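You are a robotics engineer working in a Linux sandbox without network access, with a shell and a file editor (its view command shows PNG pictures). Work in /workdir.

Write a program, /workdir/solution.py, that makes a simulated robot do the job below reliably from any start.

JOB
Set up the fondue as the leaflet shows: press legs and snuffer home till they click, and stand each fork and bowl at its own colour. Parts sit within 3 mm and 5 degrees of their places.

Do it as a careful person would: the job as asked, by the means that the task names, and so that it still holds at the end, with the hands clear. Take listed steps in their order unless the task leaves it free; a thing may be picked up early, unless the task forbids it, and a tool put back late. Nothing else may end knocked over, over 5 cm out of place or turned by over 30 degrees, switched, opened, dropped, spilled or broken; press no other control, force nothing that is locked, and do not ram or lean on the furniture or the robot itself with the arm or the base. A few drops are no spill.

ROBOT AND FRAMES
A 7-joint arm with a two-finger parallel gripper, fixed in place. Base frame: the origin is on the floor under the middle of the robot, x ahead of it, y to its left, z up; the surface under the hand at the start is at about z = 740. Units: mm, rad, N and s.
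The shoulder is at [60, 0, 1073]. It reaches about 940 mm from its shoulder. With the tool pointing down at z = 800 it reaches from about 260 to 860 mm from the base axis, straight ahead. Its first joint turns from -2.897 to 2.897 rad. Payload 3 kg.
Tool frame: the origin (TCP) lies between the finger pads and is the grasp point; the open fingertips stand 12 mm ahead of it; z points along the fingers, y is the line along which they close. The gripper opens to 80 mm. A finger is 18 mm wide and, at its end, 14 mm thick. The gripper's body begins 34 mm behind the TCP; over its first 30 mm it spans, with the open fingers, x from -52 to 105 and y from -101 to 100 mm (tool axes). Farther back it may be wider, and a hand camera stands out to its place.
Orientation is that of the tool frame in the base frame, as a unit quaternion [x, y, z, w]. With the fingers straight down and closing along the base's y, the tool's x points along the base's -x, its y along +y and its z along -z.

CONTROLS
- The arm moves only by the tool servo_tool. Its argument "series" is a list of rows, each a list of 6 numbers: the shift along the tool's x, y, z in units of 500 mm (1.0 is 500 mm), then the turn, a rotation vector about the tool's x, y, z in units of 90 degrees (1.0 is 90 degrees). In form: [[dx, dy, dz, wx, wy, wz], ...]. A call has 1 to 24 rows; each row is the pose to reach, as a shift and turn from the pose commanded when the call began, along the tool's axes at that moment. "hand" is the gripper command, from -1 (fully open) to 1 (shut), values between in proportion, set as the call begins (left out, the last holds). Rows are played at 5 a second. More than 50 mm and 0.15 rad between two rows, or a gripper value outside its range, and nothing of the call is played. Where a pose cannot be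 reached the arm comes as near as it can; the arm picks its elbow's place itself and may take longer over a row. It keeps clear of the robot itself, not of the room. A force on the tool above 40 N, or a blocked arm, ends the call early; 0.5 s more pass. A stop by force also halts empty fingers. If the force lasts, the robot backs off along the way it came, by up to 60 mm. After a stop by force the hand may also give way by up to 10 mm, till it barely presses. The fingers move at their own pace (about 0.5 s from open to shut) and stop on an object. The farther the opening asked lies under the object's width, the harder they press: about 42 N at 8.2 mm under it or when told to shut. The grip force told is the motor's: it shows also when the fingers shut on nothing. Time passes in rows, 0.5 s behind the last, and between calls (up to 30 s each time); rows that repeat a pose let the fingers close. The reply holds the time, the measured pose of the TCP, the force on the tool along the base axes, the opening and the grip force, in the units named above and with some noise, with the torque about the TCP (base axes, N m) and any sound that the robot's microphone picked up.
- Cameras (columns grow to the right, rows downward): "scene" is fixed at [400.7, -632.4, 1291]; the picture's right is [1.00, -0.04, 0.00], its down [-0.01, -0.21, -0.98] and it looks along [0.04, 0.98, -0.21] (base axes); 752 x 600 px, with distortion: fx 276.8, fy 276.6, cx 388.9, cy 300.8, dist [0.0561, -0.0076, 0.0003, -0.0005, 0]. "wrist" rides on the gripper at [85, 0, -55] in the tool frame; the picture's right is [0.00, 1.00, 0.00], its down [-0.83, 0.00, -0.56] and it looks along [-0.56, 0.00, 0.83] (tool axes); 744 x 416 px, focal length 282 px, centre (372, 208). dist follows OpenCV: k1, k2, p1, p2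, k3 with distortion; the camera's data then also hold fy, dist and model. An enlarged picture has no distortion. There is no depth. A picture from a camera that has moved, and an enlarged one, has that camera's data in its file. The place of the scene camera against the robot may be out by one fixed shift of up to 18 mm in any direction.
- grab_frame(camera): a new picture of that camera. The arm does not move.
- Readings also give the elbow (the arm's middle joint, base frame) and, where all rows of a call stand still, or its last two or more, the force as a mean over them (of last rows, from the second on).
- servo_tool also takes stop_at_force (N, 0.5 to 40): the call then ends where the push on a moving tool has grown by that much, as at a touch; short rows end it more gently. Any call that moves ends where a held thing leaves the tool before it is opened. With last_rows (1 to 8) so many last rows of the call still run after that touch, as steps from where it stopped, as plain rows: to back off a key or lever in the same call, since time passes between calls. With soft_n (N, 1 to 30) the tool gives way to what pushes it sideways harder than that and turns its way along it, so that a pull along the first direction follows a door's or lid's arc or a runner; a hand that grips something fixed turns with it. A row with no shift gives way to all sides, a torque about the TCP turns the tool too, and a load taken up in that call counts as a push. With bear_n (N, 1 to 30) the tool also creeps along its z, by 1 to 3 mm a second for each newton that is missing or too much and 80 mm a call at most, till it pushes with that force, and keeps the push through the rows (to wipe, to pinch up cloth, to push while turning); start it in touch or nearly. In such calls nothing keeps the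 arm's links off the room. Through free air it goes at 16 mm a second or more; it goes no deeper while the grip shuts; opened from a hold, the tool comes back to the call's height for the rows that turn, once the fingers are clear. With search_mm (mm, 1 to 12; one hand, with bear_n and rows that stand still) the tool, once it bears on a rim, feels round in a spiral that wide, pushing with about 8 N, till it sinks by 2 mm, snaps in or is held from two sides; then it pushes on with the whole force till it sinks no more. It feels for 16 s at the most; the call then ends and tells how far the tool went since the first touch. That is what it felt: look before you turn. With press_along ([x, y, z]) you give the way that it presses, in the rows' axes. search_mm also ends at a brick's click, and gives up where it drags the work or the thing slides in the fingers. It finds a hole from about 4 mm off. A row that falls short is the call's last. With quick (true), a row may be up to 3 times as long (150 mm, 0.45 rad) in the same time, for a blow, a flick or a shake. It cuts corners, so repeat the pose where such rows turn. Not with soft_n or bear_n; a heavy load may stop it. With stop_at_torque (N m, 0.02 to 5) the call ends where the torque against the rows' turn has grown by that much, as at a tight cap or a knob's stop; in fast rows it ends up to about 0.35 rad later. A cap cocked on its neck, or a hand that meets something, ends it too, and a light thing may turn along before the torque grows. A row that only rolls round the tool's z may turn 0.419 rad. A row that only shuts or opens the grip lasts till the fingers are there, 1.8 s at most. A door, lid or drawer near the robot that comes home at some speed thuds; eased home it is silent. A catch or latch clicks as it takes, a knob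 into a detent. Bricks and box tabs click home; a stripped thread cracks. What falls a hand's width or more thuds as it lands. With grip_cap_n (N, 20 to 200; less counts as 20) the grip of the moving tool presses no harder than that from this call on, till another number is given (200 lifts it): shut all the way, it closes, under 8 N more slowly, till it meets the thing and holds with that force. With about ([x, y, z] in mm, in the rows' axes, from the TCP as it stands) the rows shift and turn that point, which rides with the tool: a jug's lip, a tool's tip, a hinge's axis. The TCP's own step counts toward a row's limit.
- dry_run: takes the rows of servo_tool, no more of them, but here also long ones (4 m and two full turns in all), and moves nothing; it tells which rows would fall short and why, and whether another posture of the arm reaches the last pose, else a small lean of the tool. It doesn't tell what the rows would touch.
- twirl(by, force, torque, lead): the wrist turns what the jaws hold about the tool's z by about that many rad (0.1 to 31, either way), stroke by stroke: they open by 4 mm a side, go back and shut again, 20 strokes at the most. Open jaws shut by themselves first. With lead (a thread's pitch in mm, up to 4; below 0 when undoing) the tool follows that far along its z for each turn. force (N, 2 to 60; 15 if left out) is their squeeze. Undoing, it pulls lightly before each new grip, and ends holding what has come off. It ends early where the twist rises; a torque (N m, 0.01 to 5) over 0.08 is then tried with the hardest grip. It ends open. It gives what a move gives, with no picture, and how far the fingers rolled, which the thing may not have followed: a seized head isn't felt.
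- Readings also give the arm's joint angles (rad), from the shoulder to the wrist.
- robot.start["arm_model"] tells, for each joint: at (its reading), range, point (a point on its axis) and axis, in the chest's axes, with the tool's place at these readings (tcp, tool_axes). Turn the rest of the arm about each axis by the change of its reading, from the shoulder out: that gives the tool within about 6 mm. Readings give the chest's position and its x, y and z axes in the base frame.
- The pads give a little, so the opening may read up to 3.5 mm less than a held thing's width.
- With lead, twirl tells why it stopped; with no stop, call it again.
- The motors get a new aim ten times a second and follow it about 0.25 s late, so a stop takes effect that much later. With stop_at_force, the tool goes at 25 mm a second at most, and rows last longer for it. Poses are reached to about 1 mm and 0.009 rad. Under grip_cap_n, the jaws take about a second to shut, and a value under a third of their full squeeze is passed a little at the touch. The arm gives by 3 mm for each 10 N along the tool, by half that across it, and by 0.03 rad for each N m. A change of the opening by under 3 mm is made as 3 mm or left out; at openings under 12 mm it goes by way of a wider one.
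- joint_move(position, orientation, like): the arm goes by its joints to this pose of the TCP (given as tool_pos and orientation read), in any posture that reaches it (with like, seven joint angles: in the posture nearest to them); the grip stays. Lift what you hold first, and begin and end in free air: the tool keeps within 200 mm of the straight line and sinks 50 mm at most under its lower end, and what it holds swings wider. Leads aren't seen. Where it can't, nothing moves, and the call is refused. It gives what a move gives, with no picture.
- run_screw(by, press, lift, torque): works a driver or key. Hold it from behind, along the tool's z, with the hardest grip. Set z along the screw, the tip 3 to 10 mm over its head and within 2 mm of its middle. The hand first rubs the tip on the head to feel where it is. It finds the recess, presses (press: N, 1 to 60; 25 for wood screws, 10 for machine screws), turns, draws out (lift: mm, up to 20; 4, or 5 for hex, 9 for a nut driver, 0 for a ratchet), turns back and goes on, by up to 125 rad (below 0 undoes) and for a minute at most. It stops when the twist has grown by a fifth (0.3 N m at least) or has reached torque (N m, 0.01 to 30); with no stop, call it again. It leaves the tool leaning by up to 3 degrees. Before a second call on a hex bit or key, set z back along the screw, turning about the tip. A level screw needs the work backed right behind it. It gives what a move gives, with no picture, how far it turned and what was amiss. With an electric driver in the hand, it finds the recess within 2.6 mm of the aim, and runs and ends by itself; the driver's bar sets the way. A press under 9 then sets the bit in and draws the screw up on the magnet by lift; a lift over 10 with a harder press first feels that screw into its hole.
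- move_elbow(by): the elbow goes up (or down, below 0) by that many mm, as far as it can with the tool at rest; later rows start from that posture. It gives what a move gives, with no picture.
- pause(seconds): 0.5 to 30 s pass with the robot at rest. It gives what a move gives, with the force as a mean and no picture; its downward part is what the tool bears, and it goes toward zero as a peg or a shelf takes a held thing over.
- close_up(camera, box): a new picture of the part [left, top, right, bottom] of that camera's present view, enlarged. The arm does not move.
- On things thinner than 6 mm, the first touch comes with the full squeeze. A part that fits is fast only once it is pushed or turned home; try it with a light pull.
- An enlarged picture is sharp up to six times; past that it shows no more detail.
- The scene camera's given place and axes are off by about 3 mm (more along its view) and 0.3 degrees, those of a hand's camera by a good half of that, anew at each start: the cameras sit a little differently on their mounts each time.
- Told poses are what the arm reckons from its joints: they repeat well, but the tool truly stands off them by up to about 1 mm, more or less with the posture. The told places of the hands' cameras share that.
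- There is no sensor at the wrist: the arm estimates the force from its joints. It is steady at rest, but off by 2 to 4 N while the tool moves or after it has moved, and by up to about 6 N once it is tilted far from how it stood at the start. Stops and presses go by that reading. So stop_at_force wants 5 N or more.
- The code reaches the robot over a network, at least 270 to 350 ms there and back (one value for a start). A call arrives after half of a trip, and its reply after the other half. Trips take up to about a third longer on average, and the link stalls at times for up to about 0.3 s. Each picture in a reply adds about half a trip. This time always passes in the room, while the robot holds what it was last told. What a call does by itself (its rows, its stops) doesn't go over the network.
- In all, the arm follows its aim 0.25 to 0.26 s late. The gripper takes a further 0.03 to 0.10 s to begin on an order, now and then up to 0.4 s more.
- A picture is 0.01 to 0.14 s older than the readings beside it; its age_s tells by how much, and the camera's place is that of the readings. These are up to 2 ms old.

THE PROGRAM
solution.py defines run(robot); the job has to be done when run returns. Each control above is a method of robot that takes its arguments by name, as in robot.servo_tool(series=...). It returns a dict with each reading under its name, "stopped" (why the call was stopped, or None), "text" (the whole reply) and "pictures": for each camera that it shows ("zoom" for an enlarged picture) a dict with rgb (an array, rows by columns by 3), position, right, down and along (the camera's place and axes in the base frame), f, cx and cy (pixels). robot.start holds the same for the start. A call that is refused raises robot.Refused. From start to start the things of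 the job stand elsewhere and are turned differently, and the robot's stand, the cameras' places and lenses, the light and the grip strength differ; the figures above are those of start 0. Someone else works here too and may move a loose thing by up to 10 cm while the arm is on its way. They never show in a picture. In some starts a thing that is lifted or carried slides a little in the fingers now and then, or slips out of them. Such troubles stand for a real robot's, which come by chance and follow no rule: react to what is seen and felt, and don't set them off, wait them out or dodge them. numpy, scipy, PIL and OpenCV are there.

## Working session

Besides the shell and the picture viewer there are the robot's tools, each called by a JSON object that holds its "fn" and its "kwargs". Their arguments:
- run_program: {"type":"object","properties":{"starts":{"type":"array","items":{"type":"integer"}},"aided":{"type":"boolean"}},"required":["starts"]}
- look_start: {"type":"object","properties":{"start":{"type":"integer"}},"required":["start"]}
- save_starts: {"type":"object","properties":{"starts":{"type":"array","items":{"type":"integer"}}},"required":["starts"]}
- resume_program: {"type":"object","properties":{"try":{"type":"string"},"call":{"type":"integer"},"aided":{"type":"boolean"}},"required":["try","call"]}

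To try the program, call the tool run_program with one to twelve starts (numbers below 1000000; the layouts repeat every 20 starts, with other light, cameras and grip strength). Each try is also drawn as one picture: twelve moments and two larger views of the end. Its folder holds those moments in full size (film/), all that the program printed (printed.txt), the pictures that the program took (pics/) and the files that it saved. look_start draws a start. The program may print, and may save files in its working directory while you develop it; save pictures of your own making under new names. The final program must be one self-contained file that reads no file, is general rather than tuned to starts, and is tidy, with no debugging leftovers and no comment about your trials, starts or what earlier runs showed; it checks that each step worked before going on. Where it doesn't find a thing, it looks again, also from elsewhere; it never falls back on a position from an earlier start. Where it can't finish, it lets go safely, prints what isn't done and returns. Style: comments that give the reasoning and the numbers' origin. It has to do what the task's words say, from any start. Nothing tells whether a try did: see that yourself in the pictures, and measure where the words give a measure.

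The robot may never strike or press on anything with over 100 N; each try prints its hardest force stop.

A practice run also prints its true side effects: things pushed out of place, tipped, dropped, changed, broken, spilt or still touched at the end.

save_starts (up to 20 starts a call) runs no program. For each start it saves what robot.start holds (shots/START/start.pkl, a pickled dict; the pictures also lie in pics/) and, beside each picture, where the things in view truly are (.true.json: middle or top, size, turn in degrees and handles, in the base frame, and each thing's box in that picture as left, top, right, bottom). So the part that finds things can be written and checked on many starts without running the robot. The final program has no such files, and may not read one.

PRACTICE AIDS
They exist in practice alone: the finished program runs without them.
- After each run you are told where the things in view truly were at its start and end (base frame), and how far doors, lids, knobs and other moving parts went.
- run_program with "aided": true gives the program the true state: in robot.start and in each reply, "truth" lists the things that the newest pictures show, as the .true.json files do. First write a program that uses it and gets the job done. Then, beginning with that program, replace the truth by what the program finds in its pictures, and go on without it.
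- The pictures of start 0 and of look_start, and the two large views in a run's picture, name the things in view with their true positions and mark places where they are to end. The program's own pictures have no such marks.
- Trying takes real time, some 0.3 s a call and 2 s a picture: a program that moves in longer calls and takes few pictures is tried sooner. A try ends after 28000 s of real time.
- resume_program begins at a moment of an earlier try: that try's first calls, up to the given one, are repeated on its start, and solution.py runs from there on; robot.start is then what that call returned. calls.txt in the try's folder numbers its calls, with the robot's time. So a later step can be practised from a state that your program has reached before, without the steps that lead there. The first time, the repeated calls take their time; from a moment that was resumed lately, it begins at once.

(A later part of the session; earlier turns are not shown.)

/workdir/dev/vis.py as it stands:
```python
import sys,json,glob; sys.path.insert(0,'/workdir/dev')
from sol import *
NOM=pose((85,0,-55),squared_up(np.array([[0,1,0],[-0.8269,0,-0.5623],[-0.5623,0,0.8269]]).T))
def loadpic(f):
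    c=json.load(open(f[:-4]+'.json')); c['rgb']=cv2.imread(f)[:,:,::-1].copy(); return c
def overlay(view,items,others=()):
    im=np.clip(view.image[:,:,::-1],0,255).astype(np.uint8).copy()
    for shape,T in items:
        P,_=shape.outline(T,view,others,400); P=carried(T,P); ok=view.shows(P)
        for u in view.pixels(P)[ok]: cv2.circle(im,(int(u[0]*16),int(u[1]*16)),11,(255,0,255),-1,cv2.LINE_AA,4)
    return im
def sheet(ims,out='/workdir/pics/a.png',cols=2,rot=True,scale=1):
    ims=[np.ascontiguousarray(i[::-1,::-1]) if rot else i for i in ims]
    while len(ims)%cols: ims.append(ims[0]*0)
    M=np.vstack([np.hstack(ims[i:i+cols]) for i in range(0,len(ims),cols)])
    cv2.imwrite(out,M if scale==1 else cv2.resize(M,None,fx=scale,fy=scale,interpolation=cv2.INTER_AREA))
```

```bash
cd /workdir; cat src/e_scene.py; cat src/c_planning.py
```

```text
# ---------------------------------------------------------------------------------------------
# The parts, how each is held, and what is known of them
# ---------------------------------------------------------------------------------------------

# tool: its pose in the part's frame; width: of what is pinched; opening: for coming down over it.
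Grip = namedtuple("Grip", "cost tool width opening")
ROUND = 48  # how many turns about its axis are tried for a part that may stand any way round


def flank_grips(height, width, opening, tilts, outs=(0,), cost=0.0):
    """Grips across a round part's axis, the first tilt being the best. `out` draws the hand back
    from the axis: for room beside the stove, or for the fingertips over a part that lies flat."""
    return [Grip(cost + abs(tilt - tilts[0]) / 20 + out / 8,
                 tool_pose((-np.sign(tilt) * out, 0, height), 0, tilt * DEG), width, opening)
            for tilt in tilts for out in outs if tilt or not out]


def wall_grips(radius, height, width, opening, bearings, flare=0):
    """Grips from above along the wall of a part that is too wide for the fingers."""
    return [Grip(abs(a - bearings[0]) / 40,
                 spin(a * DEG) @ pose((radius, 0, height), turn((0, flare * DEG, 0)))
                 @ tool_pose((0, 0, 0), side * DEG), width, opening)
            for a in bearings for side in (90, -90)]


class Part(Thing):
    """base, offset: its seat, as the thing that carries it and the place on that (board's axes).
    entry: how far above the seat it first meets that thing. folds: in how many ways it fits.
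    rest: its height as it is laid out; girth: its axis's height if it can lie on its side."""

    def __init__(self, name, shape, base, offset, entry, grips, folds=ROUND, clicks=False,
                 rest=TRAY, girth=None):
        super().__init__(name, shape)
        self.base, self.offset, self.entry, self.grips = base, np.array(offset), entry, grips
        self.folds, self.clicks, self.rest, self.girth = folds, clicks, rest, girth
        self.stands_free = shape.solids[0, 4] > 20  # it has a wide foot
        self.spins = np.array([spin(2 * np.pi * i / folds) for i in range(folds)])
        # How it looks as it is laid out, after a fall, and in the hand.
        self.packed, self.loose, self.in_hand = shape.sought(), shape.sought(), shape
        self.untouched = True  # it rests as it was laid out, so its height and tilt are known
        self.last_pose, self.clicked, self.done = None, False, False
        self.disproved, self.failed_picks = [], []
        self.needs = [base] if isinstance(base, Part) else []
        # How it may be off on its seat (see fit), and the point about which it turns there.
        self.play, self.pivot = (2, 2, 0.7, 0.02, 0.02, 0.03), shape.probe

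    def lose(self):
        if self.pose is not None:
            self.last_pose, self.pose, self.done = self.pose, None, False


def make_parts(board, tubes, coasters):
    """The parts in the leaflet's order. Forks and bowls are taken from the far end of their rows,
    so that none has to be carried over one that stands already."""
    burner = Part("burner", BURNER, board, UP * DECK, 6,
                  flank_grips(23, 56, 74, (0, 15, -15, 30, -30, 45, -45)), girth=28)
    snuffer = Part("snuffer", SNUFFER, burner, UP * 26, 9,
                   flank_grips(25.5, 16, 36, (0,)) + flank_grips(27.5, 16, 36, (12, -12), cost=1)
                   + flank_grips(13, 56, 72, (0, 15, -15, 30, -30, 45, -45), cost=2), clicks=True)
    leg_grips = (flank_grips(64, 13, 28, (0, 12, -12, 24, -24, 36, -36))
                 + flank_grips(58, 13, 28, (-45, 45, -60), (8.5,), cost=2))
    legs = [Part(f"leg {i + 1}", LEG, board, socket + UP * 21, 8, leg_grips, clicks=True, girth=6.5)
            for i, socket in enumerate(SOCKETS)]
    for leg in legs:
        leg.packed = LEG_IN_CUP
    ring = Part("ring", RING, board, UP * 97, 8, wall_grips(62, 10, 22, 34, (0, 20, -20)),
                folds=4, rest=RAILS)
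    ring.needs = legs
    pot = Part("pot", POT, ring, UP * 3, 6,
               wall_grips(63.9, 68, 3.4, 24, (90, 65, 115, 40, 140), flare=3), folds=2)
    # With the camera on the handle's side, it looks down along the upright fork at the tube.
    # In the rack the handles are 19 mm apart, so an opening of 17.5 centres a finger between them.
    fork_grips = (flank_grips(174, 12, 17.5, (-70, -62), (2, 8.5))
                  + flank_grips(174, 12, 15, (-70,), (2,), cost=2))
    forks = [Part(f"{colour} fork", fork_shape(colour), board, place + UP * DECK, 55, fork_grips,
                  rest=24, girth=6) for colour, place in tubes]
    for fork in forks:
        fork.packed = fork.loose = fork_shape(fork.shape.colour, lies=True).sought()
        fork.in_hand = HELD_FORK
        fork.play, fork.pivot = (1, 1, 0.3, 0.06, 0.06, 0.01), UP * 27
    bowl_grips = flank_grips(29, 56, 68, (30, 24), (4,)) + flank_grips(29, 56, 68, (-46,), (4,), 1)
    bowls = [Part(f"{colour} bowl", bowl_shape(colour), board, place + UP * DECK, 6, bowl_grips)
             for colour, place in coasters]
    return [burner, snuffer, *legs, ring, pot, *forks, *bowls]


# How far a pose may be off (see fit): on a known level face, or resting in any way.
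ROUGH = (5, 5, 4, 1e-4, 1e-4, 0.04)
LEVEL = (3, 3, 0.5, 0.003, 0.003, 0.05)
ASKEW = (3, 3, 4, 0.1, 0.1, 0.1)
MATCH, SURE = 0.45, 0.66  # the least score of a true match, and one that no false match reaches


class Scene:
    """What is known about the table."""

    def __init__(self, shoulder):
        self.shoulder = shoulder
        self.board, self.parts, self.fittings = Thing("board", BOARD), [], []
        self.floor_spots = []  # where wide parts stood on a tray's bare floor

    @property
    def forks(self):
        return self.parts[8:14]

    def things(self, but=None):
        return [thing for thing in (self.board, *self.parts, *self.fittings)
                if thing.pose is not None and thing is not but]

    def relief(self, but=None):
        """A part that is being looked for still counts where it was last."""
        lost = [Thing(part.name, part.shape, part.last_pose) for part in self.parts
                if part.last_pose is not None]
        return Relief(self.board.pose, self.things(but) + lost, self.shoulder)

    def seat(self, part, like=None):
        """Where the part belongs; of the ways it fits there, the one nearest to `like`."""
        axes = self.board.pose[:3, :3]
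        if like is not None:
            angle = turn_vector(axes.T @ upright(like)[:3, :3])[2]
            off = 0 if part.folds == ROUND else wrapped(angle, 2 * np.pi / part.folds)
            axes = axes @ turn(UP * (angle - off))
        return pose(part.base.pose[:3, 3] + self.board.pose[:3, :3] @ part.offset, axes)

    def vacant_spots(self, part):
        """Poses on the trays at which the part can stand now."""
        return [T for T in self.floor_spots if part.stands_free and not any(
            norm(other.hull[:, :2] - T[:2, 3], axis=1).min() < 45 for other in self.things())]

    def shift(self, thing, T):
        """Gives a thing a new pose; what has been set on it goes along."""
        for part in self.parts:
            if part.done and part.base is thing:
                self.shift(part, T @ inv(thing.pose) @ part.pose)
        thing.pose = T

    def refined(self, views, thing, T, spread, shape=None, frame=None):
        """The thing's pose near T, and its score in the last view."""
        shape = shape or thing.shape
        frame = pose(carried(T, shape.probe)) if frame is None else frame
        others = [other for other in self.things(thing)
                  if not (shape is LEG_IN_CUP and other.shape is CUP)
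                  and any(view.overlapping([other], carried(T, shape.hull)) for view in views)]
        T = match(views, shape, T, spread, others, frame)
        return T, score(views[-1], shape, T, others)

    def gone(self, view, place):
        """A waiting part near this place that the view should show but doesn't, or None."""
        for part in self.parts:
            if (part.stands_free and not part.done and part.pose is not None
                    and norm((part.middle - place)[:2]) < 200):
                shape, T, others = part.shape, part.pose, self.things(part)
                shown = view.shows(carried(T, shape.outline(T, view, others)[0]))
                if (shown.sum() > 0.7 * len(shape.outline(T, view)[0]) and
                        scores(view, shape, T, stacked(grid(4, 1)), 1, others).max() < MATCH / 2):
                    return part
        return None

    def ruled_out(self, part, T):
        """Whether the part can't be at T: something else is there, or a look has disproved it."""
        axis = carried(T, np.outer(np.linspace(0.1, 0.9, 9), UP * part.shape.height))
        return (axis[:, 2].min() < self.board.pose[2, 3] - 3
                or any(other.shape.holds(carried(inv(other.pose), axis), 2).mean() > 0.3
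                       for other in self.things(part) if other.shape is not CUP)
                or any(norm(axis[4] - place) < 12 for place in part.disproved))

    def postures(self, part, anyhow):
        """The ways in which the part may rest, as poses with its probe over the origin."""
        table, yaw = self.board.pose[2, 3], bearing(self.board.pose[:3, 0])
        floors = [TRAY / 2, DECK] if anyhow else []
        turns = np.arange(0, 360, 7.5) * DEG
        spins = [0] if part.folds == ROUND else turns[:ROUND // part.folds:2]
        if part.entry > 20:  # a fork cannot stand on its tines
            found = [lying(yaw + a, table + part.rest)
                     for a in (turns if anyhow else np.arange(-102, -77, 4) * DEG)]
        else:
            found = [spin(yaw + a, UP * (table + z)) for a in spins for z in {part.rest, *floors}]
        if anyhow:
            found += [spin(yaw + a, UP * self.seat(part)[2, 3]) for a in spins]
        if part.girth:
            found += [lying(a, table + z + part.girth) for a in turns for z in floors]
        return [shifted(T, -carried(T, part.shape.probe) * (1, 1, 0)) for T in found]

    def candidates(self, view, part, centre, reach, anyhow):
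        """Likely poses of the part within reach of centre, with their scores, the best first."""
        shape = part.loose if anyhow else part.packed
        view = view.without(t for t in self.things(part) if anyhow or t.shape is not CUP)
        found = [self.refined([view], part, T, ASKEW if anyhow else LEVEL, shape)
                 for T in sweep(view, shape, self.postures(part, anyhow), centre, reach,
                                3.3 if anyhow else 2.5, 6)]
        return sorted(((T, value) for T, value in found if view.frames(carried(T, shape.hull))
                       and not self.ruled_out(part, T)), key=lambda f: -f[1])


def colour_cast(views, board):
    """How grey looks in this light: most of what lies on either side of the board is grey tray."""
    points = carried(board, [(side * x, y, TRAY) for side in (-1, 1) for x in range(185, 400, 8)
                             for y in range(-140, 130, 8)])
    colours = 1 + np.vstack([view.image[view.index(view.pixels(points[view.shows(points)]))]
                             for view in views])
    return np.median(colours / colours.mean(1, keepdims=True), 0)


def places_by_colour(views, board, places, spots, colours):
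    """Pairs each colour with the place on the board whose spots show the most of it."""
    votes = np.zeros((len(places), len(colours)))
    for view in views:
        for i, place in enumerate(places):
            at = view.index(view.pixels(carried(board, place + spots)))
            votes[i] += [np.mean(view.painted(colour)[at] > 0) for colour in colours]
    return [(colours[k], places[i]) for i, k in zip(*linear_sum_assignment(-votes))]


def calibrated(views, board, told_mount):
    """The board's pose and the camera's true mount that best explain all views. In each view the
    board is first fitted freely; its edges' pixels there are what is to be explained."""
    seen = []
    for view in views:
        T = match([view], BOARD, board, (4, 4, 4, 0.01, 0.01, 0.02), (), board)
        T = fit([view], BOARD, T, (6, 6, 6, 0.03, 0.03, 0.03), (), T, (1.5, 0.8))
        points = BOARD.outline(T, view, most=100)[0]
        points = points[view.shows(carried(T, points))]
        if score(view, BOARD, T) > 0.7 * MATCH:
            seen.append((view, points, view.pixels(carried(T, points))))

    def unpacked(x):
        # The mount is good to about 1.5 mm and 0.003 rad; the board lies level.
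        return (shifted(board, 10 * x[:3]) @ spin(0.05 * x[3]),
                told_mount @ pose(1.5 * x[4:7], turn(0.003 * x[7:])))

    def misses(x):
        T, mount = unpacked(x)
        out = [x]
        for view, points, pixels in seen:
            view.remount(mount)
            # All of a view's points share the error of the arm's pose, about half a pixel.
            out.append((view.pixels(carried(T, points)) - pixels).ravel()
                       / (0.5 * np.sqrt(len(points) / 4)))
        return np.concatenate(out)

    return unpacked(least_squares(misses, np.zeros(10)).x)


# ---------------------------------------------------------------------------------------------
# Planning: where the hand has room, and which posture of the arm lasts through a whole move
# ---------------------------------------------------------------------------------------------

def box(x, y, z, step):
    """Points on the faces of a box."""
    ticks = [np.linspace(a, b, 1 + int(np.ceil(abs(b - a) / step))) for a, b in (x, y, z)]
    points = np.stack(np.meshgrid(*ticks, indexing="ij"), -1)
    on_face = np.ones(points.shape[:3], bool)
    on_face[1:-1, 1:-1, 1:-1] = False
    return points[on_face]


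def finger_points(gap):
    """Both fingers in the tool frame: 14 mm thick at the tip and 26 mm at the shank."""
    one = box((-9, 9), (0, 14), (-35, 11.5), 3.6)
    one[:, 1] = gap / 2 + one[:, 1] * np.interp(one[:, 2], (-22, -6), (26 / 14, 1))
    return np.vstack([one, one * (1, -1, 1)])


# The rest of the hand in the tool frame, measured in side views: the gripper's body, the block
# opposite the camera, the camera's bracket and housing, and the arm's last link with its grip.
HAND = np.vstack([
    box((-19, 19), (-101, 101), (-55, -35), 11), box((-27, 27), (-101, 101), (-105, -55), 14),
    box((-52, -25), (-17, 17), (-80, -44), 10), box((30, 80), (-8, 8), (-98, -75), 12),
    *[segment((a[0], y, a[1]), (b[0], y, b[1]), 4)[0] for y in (-13, 0, 13)
      for a, b in (((76, -62), (97, -49)), ((97, -49), (113, -70)), ((113, -70), (92, -84)))],
    *[circle(0, 0, z, 45, 20)[0] for z in (-110, -135, -165)],
    box((-22, 22), (-92, -44), (-165, -120), 15)])
LINK_RADIUS = 70  # covers the wrist's joints and the forearm


class Relief:
    """Height maps of everything on the table, each grown sideways by one of the margins. All
    approaches are vertical, so what is above these maps can be reached and left."""

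    MARGINS = (0.6, 4, 8, 14, 20, LINK_RADIUS)
    HALF = 700  # half the side of the mapped square around the board

    def __init__(self, board, things, shoulder):
        self.board, self.into, self.maps = board, inv(board), {}
        chunks = sorted((carried(self.into @ thing.pose, chunk) for thing in things
                         for chunk in thing.shape.chunks), key=lambda c: c[:, 2].max())
        chunks.append(circle(*carried(self.into, shoulder) + 70 * UP, 90, 24)[0])  # own column
        for margin in self.MARGINS:
            cell = max(0.7, margin / 5)
            x = np.arange(-self.HALF, self.HALF, cell, dtype=np.float32)
            heights = np.zeros((len(x), len(x)), np.float32)
            for chunk in chunks:
                grown = (chunk[:, None, :2] + circle(0, 0, 0, margin, 12)[0][:, :2]).reshape(-1, 2)
                hull = cv2.convexHull(np.rint((grown + self.HALF) / cell).astype(np.int32))
                cv2.fillConvexPoly(heights, hull, float(chunk[:, 2].max()))
            # The leaflet, an A3 sheet at up to 66 degrees, stands 170 mm or more behind the
            # board's middle. Beyond the trays, whatever lies there is given 120 mm.
            y = x[:, None] + margin
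            leaflet = np.clip(2.2 * (y - 170), 0, 280) * (abs(x) < 310 + margin)
            unknown = np.float32(120) * ((y > 300) | (abs(x) + margin > 580))
            self.maps[margin] = cell, np.maximum(heights, np.maximum(leaflet, unknown))

    def depth(self, points, margin, floor=0.0):
        """How far the points (base frame) lie under the map, or under a floor above the table."""
        cell, heights = self.maps[margin]
        local = carried(self.into, points)
        at = np.clip(np.rint((local[..., :2] + self.HALF) / cell), 0, len(heights) - 1).astype(int)
        return np.maximum(heights[at[..., 1], at[..., 0]], floor) - local[..., 2]

    def lift(self, poses, cloud, margin, floor=0.0):
        """For each tool pose, how far it must rise to bring the cloud (tool frame) clear."""
        return self.depth(carried(poses, cloud), margin, floor).max(1)

    def tightness(self, poses, gap, floor=TRAY):
        """A cost for how close the hand comes to things at each pose; infinite if it touches.
        The body always gets the next wider margin, and stays over the trays' rims."""
        cost, fingers = np.full(len(poses), np.inf), finger_points(gap)
        for narrow, wide, price in zip(self.MARGINS, self.MARGINS[1:], (5, 2, 0.6, 0)):
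            cost[(self.lift(poses, fingers, narrow, floor) < -0.5)
                 & (self.lift(poses, HAND, wide, RIMS) < -7)] = price
        return cost

    def clear_height(self, way, cloud):
        """The least height of the TCP at which the cloud passes along the way. Close to the two
        ends the margin narrows, as it must where a part stands beside another."""
        poses = np.array([way[0], *subdivided(way, 10, 0.08)])
        from_end = np.min([norm(poses[:, :2, 3] - end[:2, 3], axis=1)
                           + 100 * norm(poses[:, :3, 0] - end[:3, 0], axis=1)
                           for end in (way[0], way[-1])], 0)
        level = np.searchsorted((12, 30, 50), from_end)
        return max((poses[level == k, 2, 3]
                    + self.lift(poses[level == k], cloud, self.MARGINS[k], CLUTTER)).max()
                   for k in set(level))

    def travel(self, start, end):
        """The corners of a way that takes the empty hand up, across and down."""
        z = self.clear_height([start, end], np.vstack([HAND, finger_points(20),
                                                       finger_points(80)])) + 25
        if z < min(start[2, 3], end[2, 3]):
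            return [end]
        return [at_height(start, max(z, start[2, 3])), at_height(end, max(z, end[2, 3])), end]

    def carries(self, start, end, cloud, leave):
        """Level ways from over start to over end, each as low as it can be: straight, or in an
        arc round the board's middle, where the stove grows. With their costs, the least first.
        They pass at least `leave` over the end, so that the empty hand can go back by them.
        A swing towards the table's edge, just before the trays, costs extra; so one kind of arc
        comes in over the board first and goes round afterwards."""
        centre = self.board[:3, 3]
        a, b = start[:3, 3] - centre, end[:3, 3] - centre
        sweep_angle = wrapped(bearing(b) - bearing(a))
        roll = turn_vector(start[:3, :3].T @ end[:3, :3])
        ways = [[start, end]]
        for angle in (sweep_angle, sweep_angle - np.copysign(2 * np.pi, sweep_angle)):
            for bulge, power in ((0, 1), (50, 1), (0, 1.5)):
                s = np.linspace(0, 1, 17)
                radii = (norm(b[:2]) + (1 - s) ** power * (norm(a[:2]) - norm(b[:2]))
                         + bulge * np.sin(np.pi * s))
                ways.append([pose(centre + radius * heading(bearing(a) + share * angle),
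                                  start[:3, :3] @ turn(share * roll))
                             for radius, share in zip(radii, s ** power)])
        options = []
        for way in ways:
            z = max(self.clear_height(way, cloud) + 12, start[2, 3] + 15, end[2, 3] + leave)
            way = [at_height(T, z) for T in way]
            length = sum(apart(A, B)[0] for A, B in zip(way, way[1:]))
            forwards = -(self.into @ np.array(way))[:, 1, 3]
            swing = max(forwards.max() - max(forwards[0], forwards[-1], 100), 0)
            options.append(((z - end[2, 3]) / 80 + length / 700 + swing / 50, way))
        return sorted(options, key=lambda option: option[0])


class Chain:
    """The arm's kinematics, for many postures at once."""

    def __init__(self, start):
        model = start["arm_model"]
        chest = pose(start["chest position"], np.array(start["chest axes"]).T)
        self.at, (self.low, self.high) = np.array(model["at"]), np.array(model["range"]).T
        self.low[3] = 0.6  # the elbow is straight at 0.47 rad, and near that the arm tracks badly
        self.points = carried(chest, model["point"])
        self.axes = unit(np.array(model["axis"]) @ chest[:3, :3].T)
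        self.crosses = [np.cross(np.eye(3), axis) for axis in self.axes]
        self.tool = chest @ pose(model["tcp"], squared_up(np.array(model["tool_axes"]).T))
        self.shoulder = self.points[0]

    def forward(self, q):
        """The TCP, the tool's axes, and each joint's point and axis."""
        R, t = np.tile(np.eye(3), (len(q), 1, 1)), np.zeros((len(q), 3))
        points, axes = np.empty((2, len(q), 7, 3))
        for i, K in enumerate(self.crosses):
            points[:, i], axes[:, i] = R @ self.points[i] + t, R @ self.axes[i]
            angle = (q[:, i] - self.at[i])[:, None, None]
            R = R @ (np.eye(3) + np.sin(angle) * K + (1 - np.cos(angle)) * (K @ K))
            t = points[:, i] - R @ self.points[i]
        return R @ self.tool[:3, 3] + t, R @ self.tool[:3, :3], points, axes

    def step(self, q, T, centring=None):
        """One least-motion step towards T, as the robot makes them; with centring, the spare
        freedom moves the joints off their limits. Also gives the miss before the step (mm, a
        radian counting 300) and the elbow, a point in the forearm and the wrist's two joints."""
        tcp, R, points, axes = self.forward(q)
        D = T[..., :3, :3] @ R.transpose(0, 2, 1)
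        twist = (D - D.transpose(0, 2, 1))[:, [2, 0, 1], [1, 2, 0]] / np.sqrt(
            np.maximum(1 + np.trace(D, axis1=1, axis2=2), 1e-6))[:, None]
        miss = np.c_[(T[..., :3, 3] - tcp) / 300, twist]
        Jt = np.concatenate([np.cross(axes, tcp[:, None] - points) / 300, axes], 2)
        # A joint that is pushed against its limit drops out, and the others make up for it.
        push = (Jt @ np.linalg.solve(Jt.transpose(0, 2, 1) @ Jt + 1e-4 * np.eye(6),
                                     miss[..., None]))[..., 0]
        Jt[((q <= self.low) & (push < 0)) | ((q >= self.high) & (push > 0))] = 0
        J, drift = Jt.transpose(0, 2, 1), np.zeros_like(q)
        if centring is not None:
            drift = 0.01 / (q - self.low + 0.1) ** 2 - 0.01 / (self.high - q + 0.1) ** 2
            drift *= centring * np.minimum(1, 0.15 / (abs(drift).max(1, keepdims=True) + 1e-9))
        move = drift + (Jt @ np.linalg.solve(J @ Jt + 1e-4 * np.eye(6),
                                             miss[..., None] - J @ drift[..., None]))[..., 0]
        move *= np.minimum(1, 0.4 / (abs(move).max(1, keepdims=True) + 1e-9))
        elbow, wrist, head = points[:, 3], points[:, 4], tcp - 207 * R[:, :, 2]
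        return (np.clip(q + move, self.low, self.high), 300 * norm(miss, axis=1),
                np.stack([elbow, (elbow + 2 * wrist) / 3, wrist, head], 1))

    def slack(self, q, miss, links, relief):
        """Each posture's least angle to a joint limit; -1 if it misses the pose, if the wrist or
        forearm would touch something, or if the elbow is farther back than the robot allows."""
        free = ((relief.depth(links[:, 1:], LINK_RADIUS).max(1) < -LINK_RADIUS)
                & (links[:, 0, 0] > self.shoulder[0] - 135))
        return np.where(free & (miss < 3), np.minimum(q - self.low, self.high - q).min(1), -1)

    def postures(self, poses, count, relief, varied=False):
        """For each pose, count postures from scattered beginnings, and their slack. They are the
        best for that pose, or, if varied, also those that may suit what comes after it."""
        T = np.repeat(poses, count, 0)
        centring = np.linspace(0, 1, len(T))[:, None] ** 4 if varied else 1.0
        spread = np.random.default_rng(0).uniform([-1.2, -0.3, -1, 1.3, -2.5, 0, -3.3],
                                                  [1.2, 1, 1, 2.8, 2.5, 1.8, 1.8], (len(T), 7))
        spread[:, 0] += bearing((T[:, :3, 3] - self.shoulder).T)
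        q = np.clip(spread, self.low, self.high)
        for i in range(45):
            q, miss, links = self.step(q, T, centring if i < 40 else None)
        return q, self.slack(q, miss, links, relief)

    def follow(self, q, way, relief):
        """Where the postures q end if the tool is servoed along the way, and their least slack."""
        least = np.full(len(q), np.inf)
        for T in subdivided(way, 25, 0.1):
            before = q
            for _ in range(3):
                q, miss, links = self.step(q, T)
            # A joint that races is near a singularity, where the real arm may go another way.
            least = np.minimum.reduce([least, self.slack(q, miss, links, relief),
                                       0.6 - abs(q - before).max(1)])
            if least.max() < 0:
                break
        return q, least


def strain(slack):
    """A cost for coming near a joint limit. The real joints stray from the reckoned ones by some
    0.02 rad, and the aim is corrected by a few mm on the way. At a limit, six joints remain."""
    return np.where(slack < 0, np.inf, 10 * np.maximum(0.35 - slack, 0) + 4 * (slack < 0.06))
```

```bash
cd /workdir; cat runs/031_start63/printed.txt | head -30; grep -n "" runs/031_start63/trace.txt | awk -F'[][ ]' '{print}' | sed -n 1,3p; awk -F'[][ ]' '$2>=355 && $2<=392' runs/031_start63/trace.txt | cut -c1-220
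```

```text
1:[1 3s]    see board v1 (466.5 323.0 741.3 lean 0.0 yaw -45) score 0.66 moved [-0.7  1.5  1.3]
2:[1 5s]    see board v1 (465.8 323.0 741.8 lean 0.0 yaw -45) score 0.66 moved [10.6 -2.5  1.8]
3:[1 7s]    see board v1 (465.3 322.8 742.3 lean 0.0 yaw -45) score 0.67 moved [6.1 9.4 2.3]
[356 1152s]    see board v356 (0.1 -0.1 -0.0 lean 0.0 yaw 0) score 0.87 moved [-0.  -0.1 -0. ]
[356 1152s]    see blue fork v356 (-66.6 99.4 19.9 lean 5.3 yaw 67) score 0.72 moved [-1.3  1.9 -0.1]
[356 1152s]   at seat True off [ 2.1 -7.1 -0.5] lean 5.3 tip [-1.3  1.9 -0.1] top in tool [-27.8  -0.   24.8] tcp-tip 0.3
[356 1152s]   SITS blue fork True off [ 2.1 -7.1 -0.5]
[356 1153s] PLAN red fork (-429.0 74.0 23.3 lean 89.9 yaw 2) 1.4s cost 2.35 grip 0.25 pick (-423.9 -99.9 25.6 lean 155.2 yaw -83) end (-98.3 68.9 261.0 lean 110.0 yaw -38) n 2
[361 1167s]    see red fork v361 (-429.1 73.5 22.8 lean 89.9 yaw 2) score 0.74 moved [-0.4 -0.3 -0.5]
[365 1173s]    see red fork v365 (-429.0 73.3 23.3 lean 90.0 yaw 2) score 0.65 moved [-0.1 -0.2  0.5]
[366 1175s]   took gap 10.9 held [-0.1  0.   0.9]
[368 1183s]    held red fork v368 shift [ 3.  -0.2  0.2] turn [-1.7 12.1  0.6] score 0.67 (-418.8 67.1 223.1 lean 78.3 yaw -2) WHOLE
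[368 1183s] REPLAN red fork (-100.5 70.3 192.0 lean 121.8 yaw -36) (-100.5 70.3 276.0 lean 121.8 yaw -36) n 2
[372 1196s]    held red fork v372 shift [ 0.9 -0.7 -1.2] turn [ 0.4 -0.5  0.3] score 0.66 (-98.5 69.1 87.9 lean 0.5 yaw 38) 
[372 1196s]    see board v372 (-0.5 -0.0 0.3 lean 0.0 yaw -0) score 0.35 moved [-0.4  0.3  0.3]
[374 1199s]   aligned off [ 0.5  0.1 64.5] lean 0.6
[376 1210s]     servo_tool STOP stopped in row 10: the force on the tool changed by as much as was asked; t [] z 934.7 gap 10.5
[376 1210s]   put off [-0.7  0.1  0. ]
[381 1220s]    see board v381 (0.5 0.1 -0.2 lean 0.0 yaw 0) score 0.85 moved [ 0.5 -0.3 -0.2]
[381 1221s]    see red fork v381 (-99.5 66.4 20.1 lean 1.9 yaw 38) score 0.33 moved [-2.9  1.1  0.1]
[381 1221s]   at seat False off [-1.4  3.5  0.2] lean 1.7 tip [-2.5  0.7  0.2] top in tool [-27.9  -2.3  19.6] tcp-tip -1.6
[386 1230s]    see board v386 (0.1 -0.1 -0.2 lean 0.0 yaw 0) score 0.85 moved [ 0.  -0.2 -0.2]
[386 1231s]    see red fork v386 (-98.9 64.0 19.7 lean 2.9 yaw 38) score 0.03 moved [-4.2 -0.9 -0.3]
[386 1231s]   at seat False off [-1.3  3.7  0.3] lean 1.7 tip [-2.5  0.9  0.4] top in tool [ 7.2  2.9 20.5] tcp-tip 2.6
[386 1231s] MISHAP in check it is not at its seat
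```

```bash
cd /workdir; ls runs/031_start63 | head -20; ls runs/031_start63 | grep -E "ov3[6-9]"; ls runs/031_start63/pics | sed -n '1,3p'; cat runs/031_start63/printed.txt | head; awk -F'[][ ]' '$2>=386 && $2<=420' runs/031_start63/trace.txt | cut -c1-220; cat dev/rp.py; cat dev/hook.py | head -150
```

```text
calls.txt
extra.pkl
film
film.png
log.pkl
ov001.jpg
ov004.jpg
ov007.jpg
ov010.jpg
ov013.jpg
ov016.jpg
ov017.jpg
ov020.jpg
ov021.jpg
ov022.jpg
ov023.jpg
ov024.jpg
ov028.jpg
ov032.jpg
ov035.jpg
ov361.jpg
ov365.jpg
ov368.jpg
ov372.jpg
ov381.jpg
ov386.jpg
ov393.jpg
ov398.jpg
000_scene.json
000_scene.png
000_wrist.json
[386 1230s]    see board v386 (0.1 -0.1 -0.2 lean 0.0 yaw 0) score 0.85 moved [ 0.  -0.2 -0.2]
[386 1231s]    see red fork v386 (-98.9 64.0 19.7 lean 2.9 yaw 38) score 0.03 moved [-4.2 -0.9 -0.3]
[386 1231s]   at seat False off [-1.3  3.7  0.3] lean 1.7 tip [-2.5  0.9  0.4] top in tool [ 7.2  2.9 20.5] tcp-tip 2.6
[386 1231s] MISHAP in check it is not at its seat
[393 1240s]    see board v393 (-0.1 -0.1 0.0 lean 0.0 yaw -0) score 0.84 moved [-0.2 -0.   0. ]
[393 1240s]    see red fork v393 (-94.9 71.6 20.3 lean 4.6 yaw 38) score 0.17 moved [4.  1.5 0.3]
[393 1240s]   at seat False off [ 0.2  0.  -0. ] lean 0.0 tip [ 0.2  0.  -0. ] top in tool [ 8.5 -0.2 21.6] tcp-tip 0.2
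[398 1248s]    see board v398 (0.3 0.2 -0.7 lean 0.0 yaw 0) score 0.85 moved [ 0.3 -0.1 -0.7]
[398 1249s]    see red fork v398 (-94.5 69.3 20.1 lean 3.7 yaw 38) score 0.02 moved [ 2.7 -0.4  0.1]
[398 1249s]   at seat False off [-0.1  0.2  0.6] lean 0.0 tip [-0.1  0.2  0.6] top in tool [ 9.4 -0.1 21.8] tcp-tip -0.1
[398 1249s] MISHAP in check it is not at its seat
[403 1260s]    cand red fork v403 1.7s (-116.6 303.2 22.8 lean 89.9 yaw 6) 0.31 | (-114.4 302.7 23.9 lean 90.0 yaw 5) 0.30 | (-120.2 292.6 26.6 lean 90.2 yaw 8) 0.26
[404 1263s]    cand red fork v404 1.5s (-117.9 302.6 22.8 lean 90.0 yaw 6) 0.26 | (-120.3 293.9 25.1 lean 90.1 yaw 7) 0.19 | (-121.6 294.0 24.3 lean 90.0 yaw 8) 0.19
[409 1276s]    cand red fork v409 1.5s (-93.6 300.4 22.5 lean 89.8 yaw -1) 0.20
[413 1282s]    cand red fork v413 1.5s (-97.6 301.3 22.6 lean 89.9 yaw -0) 0.20 | (-104.6 306.7 21.8 lean 89.8 yaw 1) 0.19 | (-100.7 291.3 25.1 lean 90.2 yaw 2) 0.15
[417 1291s]    cand red fork v417 4.3s (-47.2 -18.6 52.5 lean 104.0 yaw -165) 0.85 | (-46.4 -20.7 42.4 lean 101.3 yaw -163) 0.80 | (-45.7 -22.5 38.9 lean 99.6 yaw -163) 0.70
"""offline access to a run's log"""
from vis import *
import pickle,time
np.set_printoptions(precision=2,suppress=True,linewidth=200)
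def load_log(d):
    out=[]
    with open(d+'/log.pkl','rb') as f:
        while True:
            try: x=pickle.load(f)
            except EOFError: return out
            if isinstance(x,list): return x
            out.append(x)
class Run:
    def __init__(s,name):
        s.dir=glob.glob('/workdir/runs/%03d_*'%name)[0] if isinstance(name,int) else name
        s.log=load_log(s.dir)
        class R: start=s.full(0)
        s.job=Job(R()); s.told=s.job.arm.told_mount
        import re
        m=re.search(r'BOARD \[(.*?)\] (\S+) mount \[(.*?)\] \[(.*?)\]',open(s.dir+'/trace.txt').read())
        f=lambda x:np.array(x.split(),float)
        s.B=spin(float(m[2])*DEG,f(m[1])); s.iB=inv(s.B); s.mount=s.told@pose(f(m[3]),turn(f(m[4])))
        s.job.board.pose=s.B; s.job.arm.mount=s.mount; s.scene=s.job.scene
        s.scene.parts=s.P=make_parts(s.job.board,list(zip(FORK_COLOURS,TUBES)),list(zip(BOWL_COLOURS,COASTERS)))
        s.cast=np.ones(3)
        m=re.search(r'cand \w+ bowl v(\d+)',open(s.dir+'/trace.txt').read())
        if m:
            ns=[i for i in range(1,int(m[1])) if s.log[i][0]=='grab_frame'][-4:]
            if ns: s.job.arm.cast=s.cast=colour_cast([s.view(i) for i in ns],s.B)
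    def full(s,n):
        d=dict(s.log[n][2]); d['pictures']={k:dict(v,rgb=cv2.imdecode(v['rgb'],1)) for k,v in d.get('pictures',{}).items()}; return d
    def view(s,n):
        d=s.full(n); gap=[x[2]['finger_gap'] for x in s.log[:n+1] if 'finger_gap' in x[2]][-1]
        return View(d['pictures'].get('zoom') or d['pictures']['wrist'],s.told,s.mount,gap,s.cast)
    def b(s,T):
        L=s.iB@T; return '(%.1f %.1f %.1f lean %.1f yaw %.1f)'%(*L[:3,3],lean(L)/DEG,bearing(L[:3,0])/DEG)


# ======================= DEV HOOK (never part of the final program) =======================
import pickle as _pk, time as _tm, functools as _ft, traceback as _tb
class _Log(list):
    def append2(s,x):
        with open('extra.pkl','ab') as f: _pk.dump(x,f)
    def append(s,x):
        if len(s)>1:
            with open('log.pkl','ab') as f:
                for y in s: _pk.dump(y,f)
            s.clear()
        list.append(s,x)
_T0=_tm.time(); _S={'n':0,'job':None,'views':0,'truth':{}, 'log':_Log()}
def _b(T):
    j=_S['job']
    if T is None: return 'None'
    B=j.board.pose if j.board.pose is not None else np.eye(4); L=inv(B)@T
    return '(%.1f %.1f %.1f lean %.1f yaw %.0f)'%(*L[:3,3],lean(L)/DEG,bearing(L[:3,0])/DEG)
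_print=print
def print(*a,**k):
    with open('trace.txt','a') as f: _print(*a,file=f)
def _p(*a): print('[%d %.0fs]'%(_S['n'],_tm.time()-_T0),*a)
class _Rec:
    def __init__(s,r): s.r=r; s.start=r.start; s.Refused=r.Refused; _S['log'].append(('start',{},s.slim(r.start)))
    def slim(s,d):
        d=dict(d)
        if 'pictures' in d: d['pictures']={k:dict(v,rgb=cv2.imencode('.png',np.asarray(v['rgb']))[1]) for k,v in d['pictures'].items() if k!='scene'}
        return d
    def __getattr__(s,k):
        def f(**kw):
            _S['n']+=1
            try: d=getattr(s.r,k)(**kw)
            except s.Refused as e:
                _S['log'].append((k,kw,{})); _p('   REFUSED',k,e,{a:np.round(b,2).tolist() for a,b in kw.items() if a in('position','like')},'from',_S['job'].arm.joints); raise
            _S['log'].append((k,kw,s.slim(d)))
            if d.get('truth'): _S['truth']=d['truth']
            heard=[l for l in d['text'].split('\n') if l.startswith('heard')]
            if d.get('stopped') or heard: _p('   ',k,'STOP',(d.get('stopped') or '')[:75],heard,'z',d['tool_pos'][2],'gap',d['finger_gap'])
            return d
        return f
def _wrap(cls,name,after=None,before=None):
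    g=getattr(cls,name) if cls else globals()[name]
    @_ft.wraps(g)
    def f(*a,**k):
        if before: before(*a,**k)
        t=_tm.time()
        try: r=g(*a,**k)
        except Mishap as m:
            if not getattr(m,'told',0): _p('MISHAP in',name,m); m.told=1
            raise
        if after: after(r,_tm.time()-t,*a,**k)
        return r
    if cls: setattr(cls,name,f)
    else: globals()[name]=f
def _draw(view,shape,T,others=(),col=(255,0,255)):
    if not hasattr(view,'dbg'): return
    P,_=shape.outline(T,view,others,400); P=carried(T,P)
    if len(P):
        for u in view.pixels(P)[view.shows(P)]: cv2.circle(view.dbg,(int(u[0]*16),int(u[1]*16)),12,col,-1,cv2.LINE_AA,4)
    cv2.imwrite('ov%03d.jpg'%view.n,view.dbg[::-1,::-1])
def _view(r,t,arm,*a,**k):
    r.n=_S['n']; r.dbg=np.clip(r.image[:,:,::-1],0,255).astype(np.uint8).copy(); cv2.imwrite('ov%03d.jpg'%r.n,r.dbg[::-1,::-1])
def _refined(r,t,sc,views,thing,T,spread,shape=None,*a,**k):
    if _S.get('quiet'): return
    _p('   see',thing.name,'v%d'%getattr(views[-1],'n',-1),_b(r[0]),'score %.2f'%r[1],'moved',(r[0][:3,3]-T[:3,3]).round(1)); _draw(views[-1],shape or thing.shape,r[0],sc.things(thing))
def _cand(r,t,sc,view,part,*a):
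    _S['quiet']=0; _p('   cand',part.name,'v%d %.1fs'%(view.n,t),' | '.join('%s %.2f'%(_b(T),v) for T,v in r[:3]))
    if r: _draw(view,part.shape,r[0][0])
def _held(r,t,job,view,part,*a):
    D=job.held@inv(_S['h0']); _p('   held',part.name,'v%d'%view.n,'shift',D[:3,3].round(1),'turn',(turn_vector(D[:3,:3])/DEG).round(1),'score %.2f'%r,_b(part.pose),'WHOLE' if a else ''); _draw(view,part.shape,view.tool@job.held,col=(0,255,0)); _S['log'].append2(('held',view.n,part.name,_S['h0'],job.held))
def _plan(r,t,job,part,*a,**k):
    if not r.grip: return _p('PLAN',part.name,_b(part.pose),'NONE %.1fs'%t)
    _p('PLAN',part.name,_b(part.pose),'%.1fs cost %.2f grip %.2f'%(t,r.cost,r.grip.cost),'pick',_b(part.pose@r.tool),'end',_b(r.way[-1]),'n',len(r.way))
_wrap(Arm,'view',_view); _wrap(Scene,'refined',_refined); _wrap(Scene,'candidates',_cand,lambda *a:_S.update(quiet=1))
_wrap(Job,'see_held',_held,lambda job,*a:_S.update(h0=job.held.copy())); _wrap(Job,'plan',_plan)
_wrap(Job,'__init__',before=lambda j,r:_S.update(job=j))
_wrap(Job,'study_board',lambda r,t,j:_p('BOARD',j.board.pose[:3,3].round(1),'%.2f'%(bearing(j.board.pose[:3,0])/DEG),'mount',(inv(j.arm.told_mount)@j.arm.mount)[:3,3].round(2),turn_vector((inv(j.arm.told_mount)@j.arm.mount)[:3,:3]).round(4),[p.name for p in j.scene.parts[8:]]))
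_wrap(Job,'survey',lambda r,t,j:_p('SURVEY missing',[p.name for p in j.scene.parts if p.pose is None]))
_wrap(Job,'take',lambda r,t,j,p,*a:_p('  took gap',j.arm.gap,'held',(j.held@a[0].tool)[:3,3].round(1)))
_wrap(Job,'align',lambda r,t,j,p,*a:_p('  aligned off',((j.arm.tool@j.held)[:3,3]-j.scene.seat(p)[:3,3]).round(1),'lean %.1f'%(lean(j.arm.tool@j.held)/DEG)))
_wrap(Job,'put',lambda r,t,j,p,*a:_p('  put off',((j.arm.tool@j.held)[:3,3]-j.scene.seat(p)[:3,3]).round(1)))
_wrap(Job,'check',lambda r,t,j,p,*a:_p('  SITS',p.name,r,'off',(p.middle-carried(j.scene.seat(p),p.shape.middle)).round(1) if p.pose is not None else None))
_wrap(Job,'righting_plan',lambda r,t,j,p:_p('PLANR',p.name,_b(p.pose),'%.1fs cost %.2f'%(t,r.cost),_b(r.pick)))
_wrap(Job,'seen_at_seat',lambda r,t,j,p,v:_p('  at seat',r,'off',(p.middle-carried(j.scene.seat(p),p.shape.middle)).round(1),'lean %.1f'%(lean(p.pose)/DEG),*(('tip',(p.pose[:3,3]-j.scene.seat(p)[:3,3]).round(1),'top in tool',carried(inv(j.arm.tool)@p.pose,UP*201).round(1),'tcp-tip %.1f'%((j.arm.tool[:3,3]-p.pose[:3,3])@unit(j.arm.tool[:3,1]*(1,1,0)))) if p in j.scene.forks else ())))
_wrap(Arm,'reaches',lambda r,t,a,w:r or _p('   DRY',_S['log'][-1][2]['text']))
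_wrap(Arm,'jump',lambda r,t,a,T,q:_p('   jump err',abs(a.joints-q).max().round(2)))
_wrap(Job,'followed_pad',lambda r,t,j,p:_p('  PAD',None if r is None else (r@j.arm.tool[:3,1]).round(),'gap',j.arm.gap))
_wrap(Job,'centre_fork',lambda r,t,j,p,pl:_p('  centred',(p.pose[:3,3]-j.scene.seat(p)[:3,3]).round(1),'lean',(j.arm.tool[:3,:3].T@p.pose[:3,2]/DEG).round(2)[:2],'%.2f'%(lean(p.pose)/DEG),'tool lean %.2f'%(180-lean(j.arm.tool)/DEG),'offset %.0f'%(np.arcsin(pl.tool[0,1])/DEG),'trim %.2f'%(j.trim/DEG)))
_wrap(Job,'replan',lambda r,t,j,p,pl:_p('REPLAN',p.name,_b(r.place),_b(r.way[-1]),'n',len(r.way)))
for _n in ('lift','balance','tip_over','bring','let_go','ascend','relay','look_at','go','find','hunt'): _wrap(Job,_n)
_run=run
def _resume(robot):
    import base64
    st=_pk.loads(base64.b64decode(RESUME['start'])); st['pictures']={k:dict(v,rgb=np.zeros((416,744,3),np.uint8)) for k,v in st['pictures'].items()}
    now=robot.start; rec=_Rec(robot); rec.start=st; _S['log'][0]=('start',{},rec.slim(st))
    j=Job(rec); j.arm.read(dict(now,stopped=None)); j.arm.aim=j.arm.tool; j.arm.clicks=0
    j.board.pose=np.array(RESUME['B']); j.arm.mount=np.array(RESUME['mount'])
    _p('BOARD',j.board.pose[:3,3].round(1),'%.2f'%(bearing(j.board.pose[:3,0])/DEG),'mount',(inv(j.arm.told_mount)@j.arm.mount)[:3,3].round(2),turn_vector((inv(j.arm.told_mount)@j.arm.mount)[:3,:3]).round(4))
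    j.scene.parts=make_parts(j.board,list(zip(FORK_COLOURS,TUBES)),list(zip(BOWL_COLOURS,COASTERS)))
    for p in j.scene.parts[:RESUME['done']]: p.pose=j.scene.seat(p); p.done=True; p.untouched=False
    if RESUME.get('survey',1): j.survey()
    if 'SCRIPT' in globals(): SCRIPT(j)
    else: j.finish()
def run(robot):
    try:
        if globals().get('RESUME'): _resume(robot)
        elif globals().get('ONLY_SURVEY'):
            j=Job(_Rec(robot)); j.find_board(); j.study_board(); j.survey()
        else: _run(_Rec(robot))
    except Exception: print(_tb.format_exc())
    finally:
        _S['log'].append(('end',{},{})); _S['log'].append(('end',{},{})); _S['log'].append(('end',{},{})); import resource; _p('END cpu %.0f mem %.0f'%(_tm.process_time(),resource.getrusage(0).ru_maxrss/1000))
```

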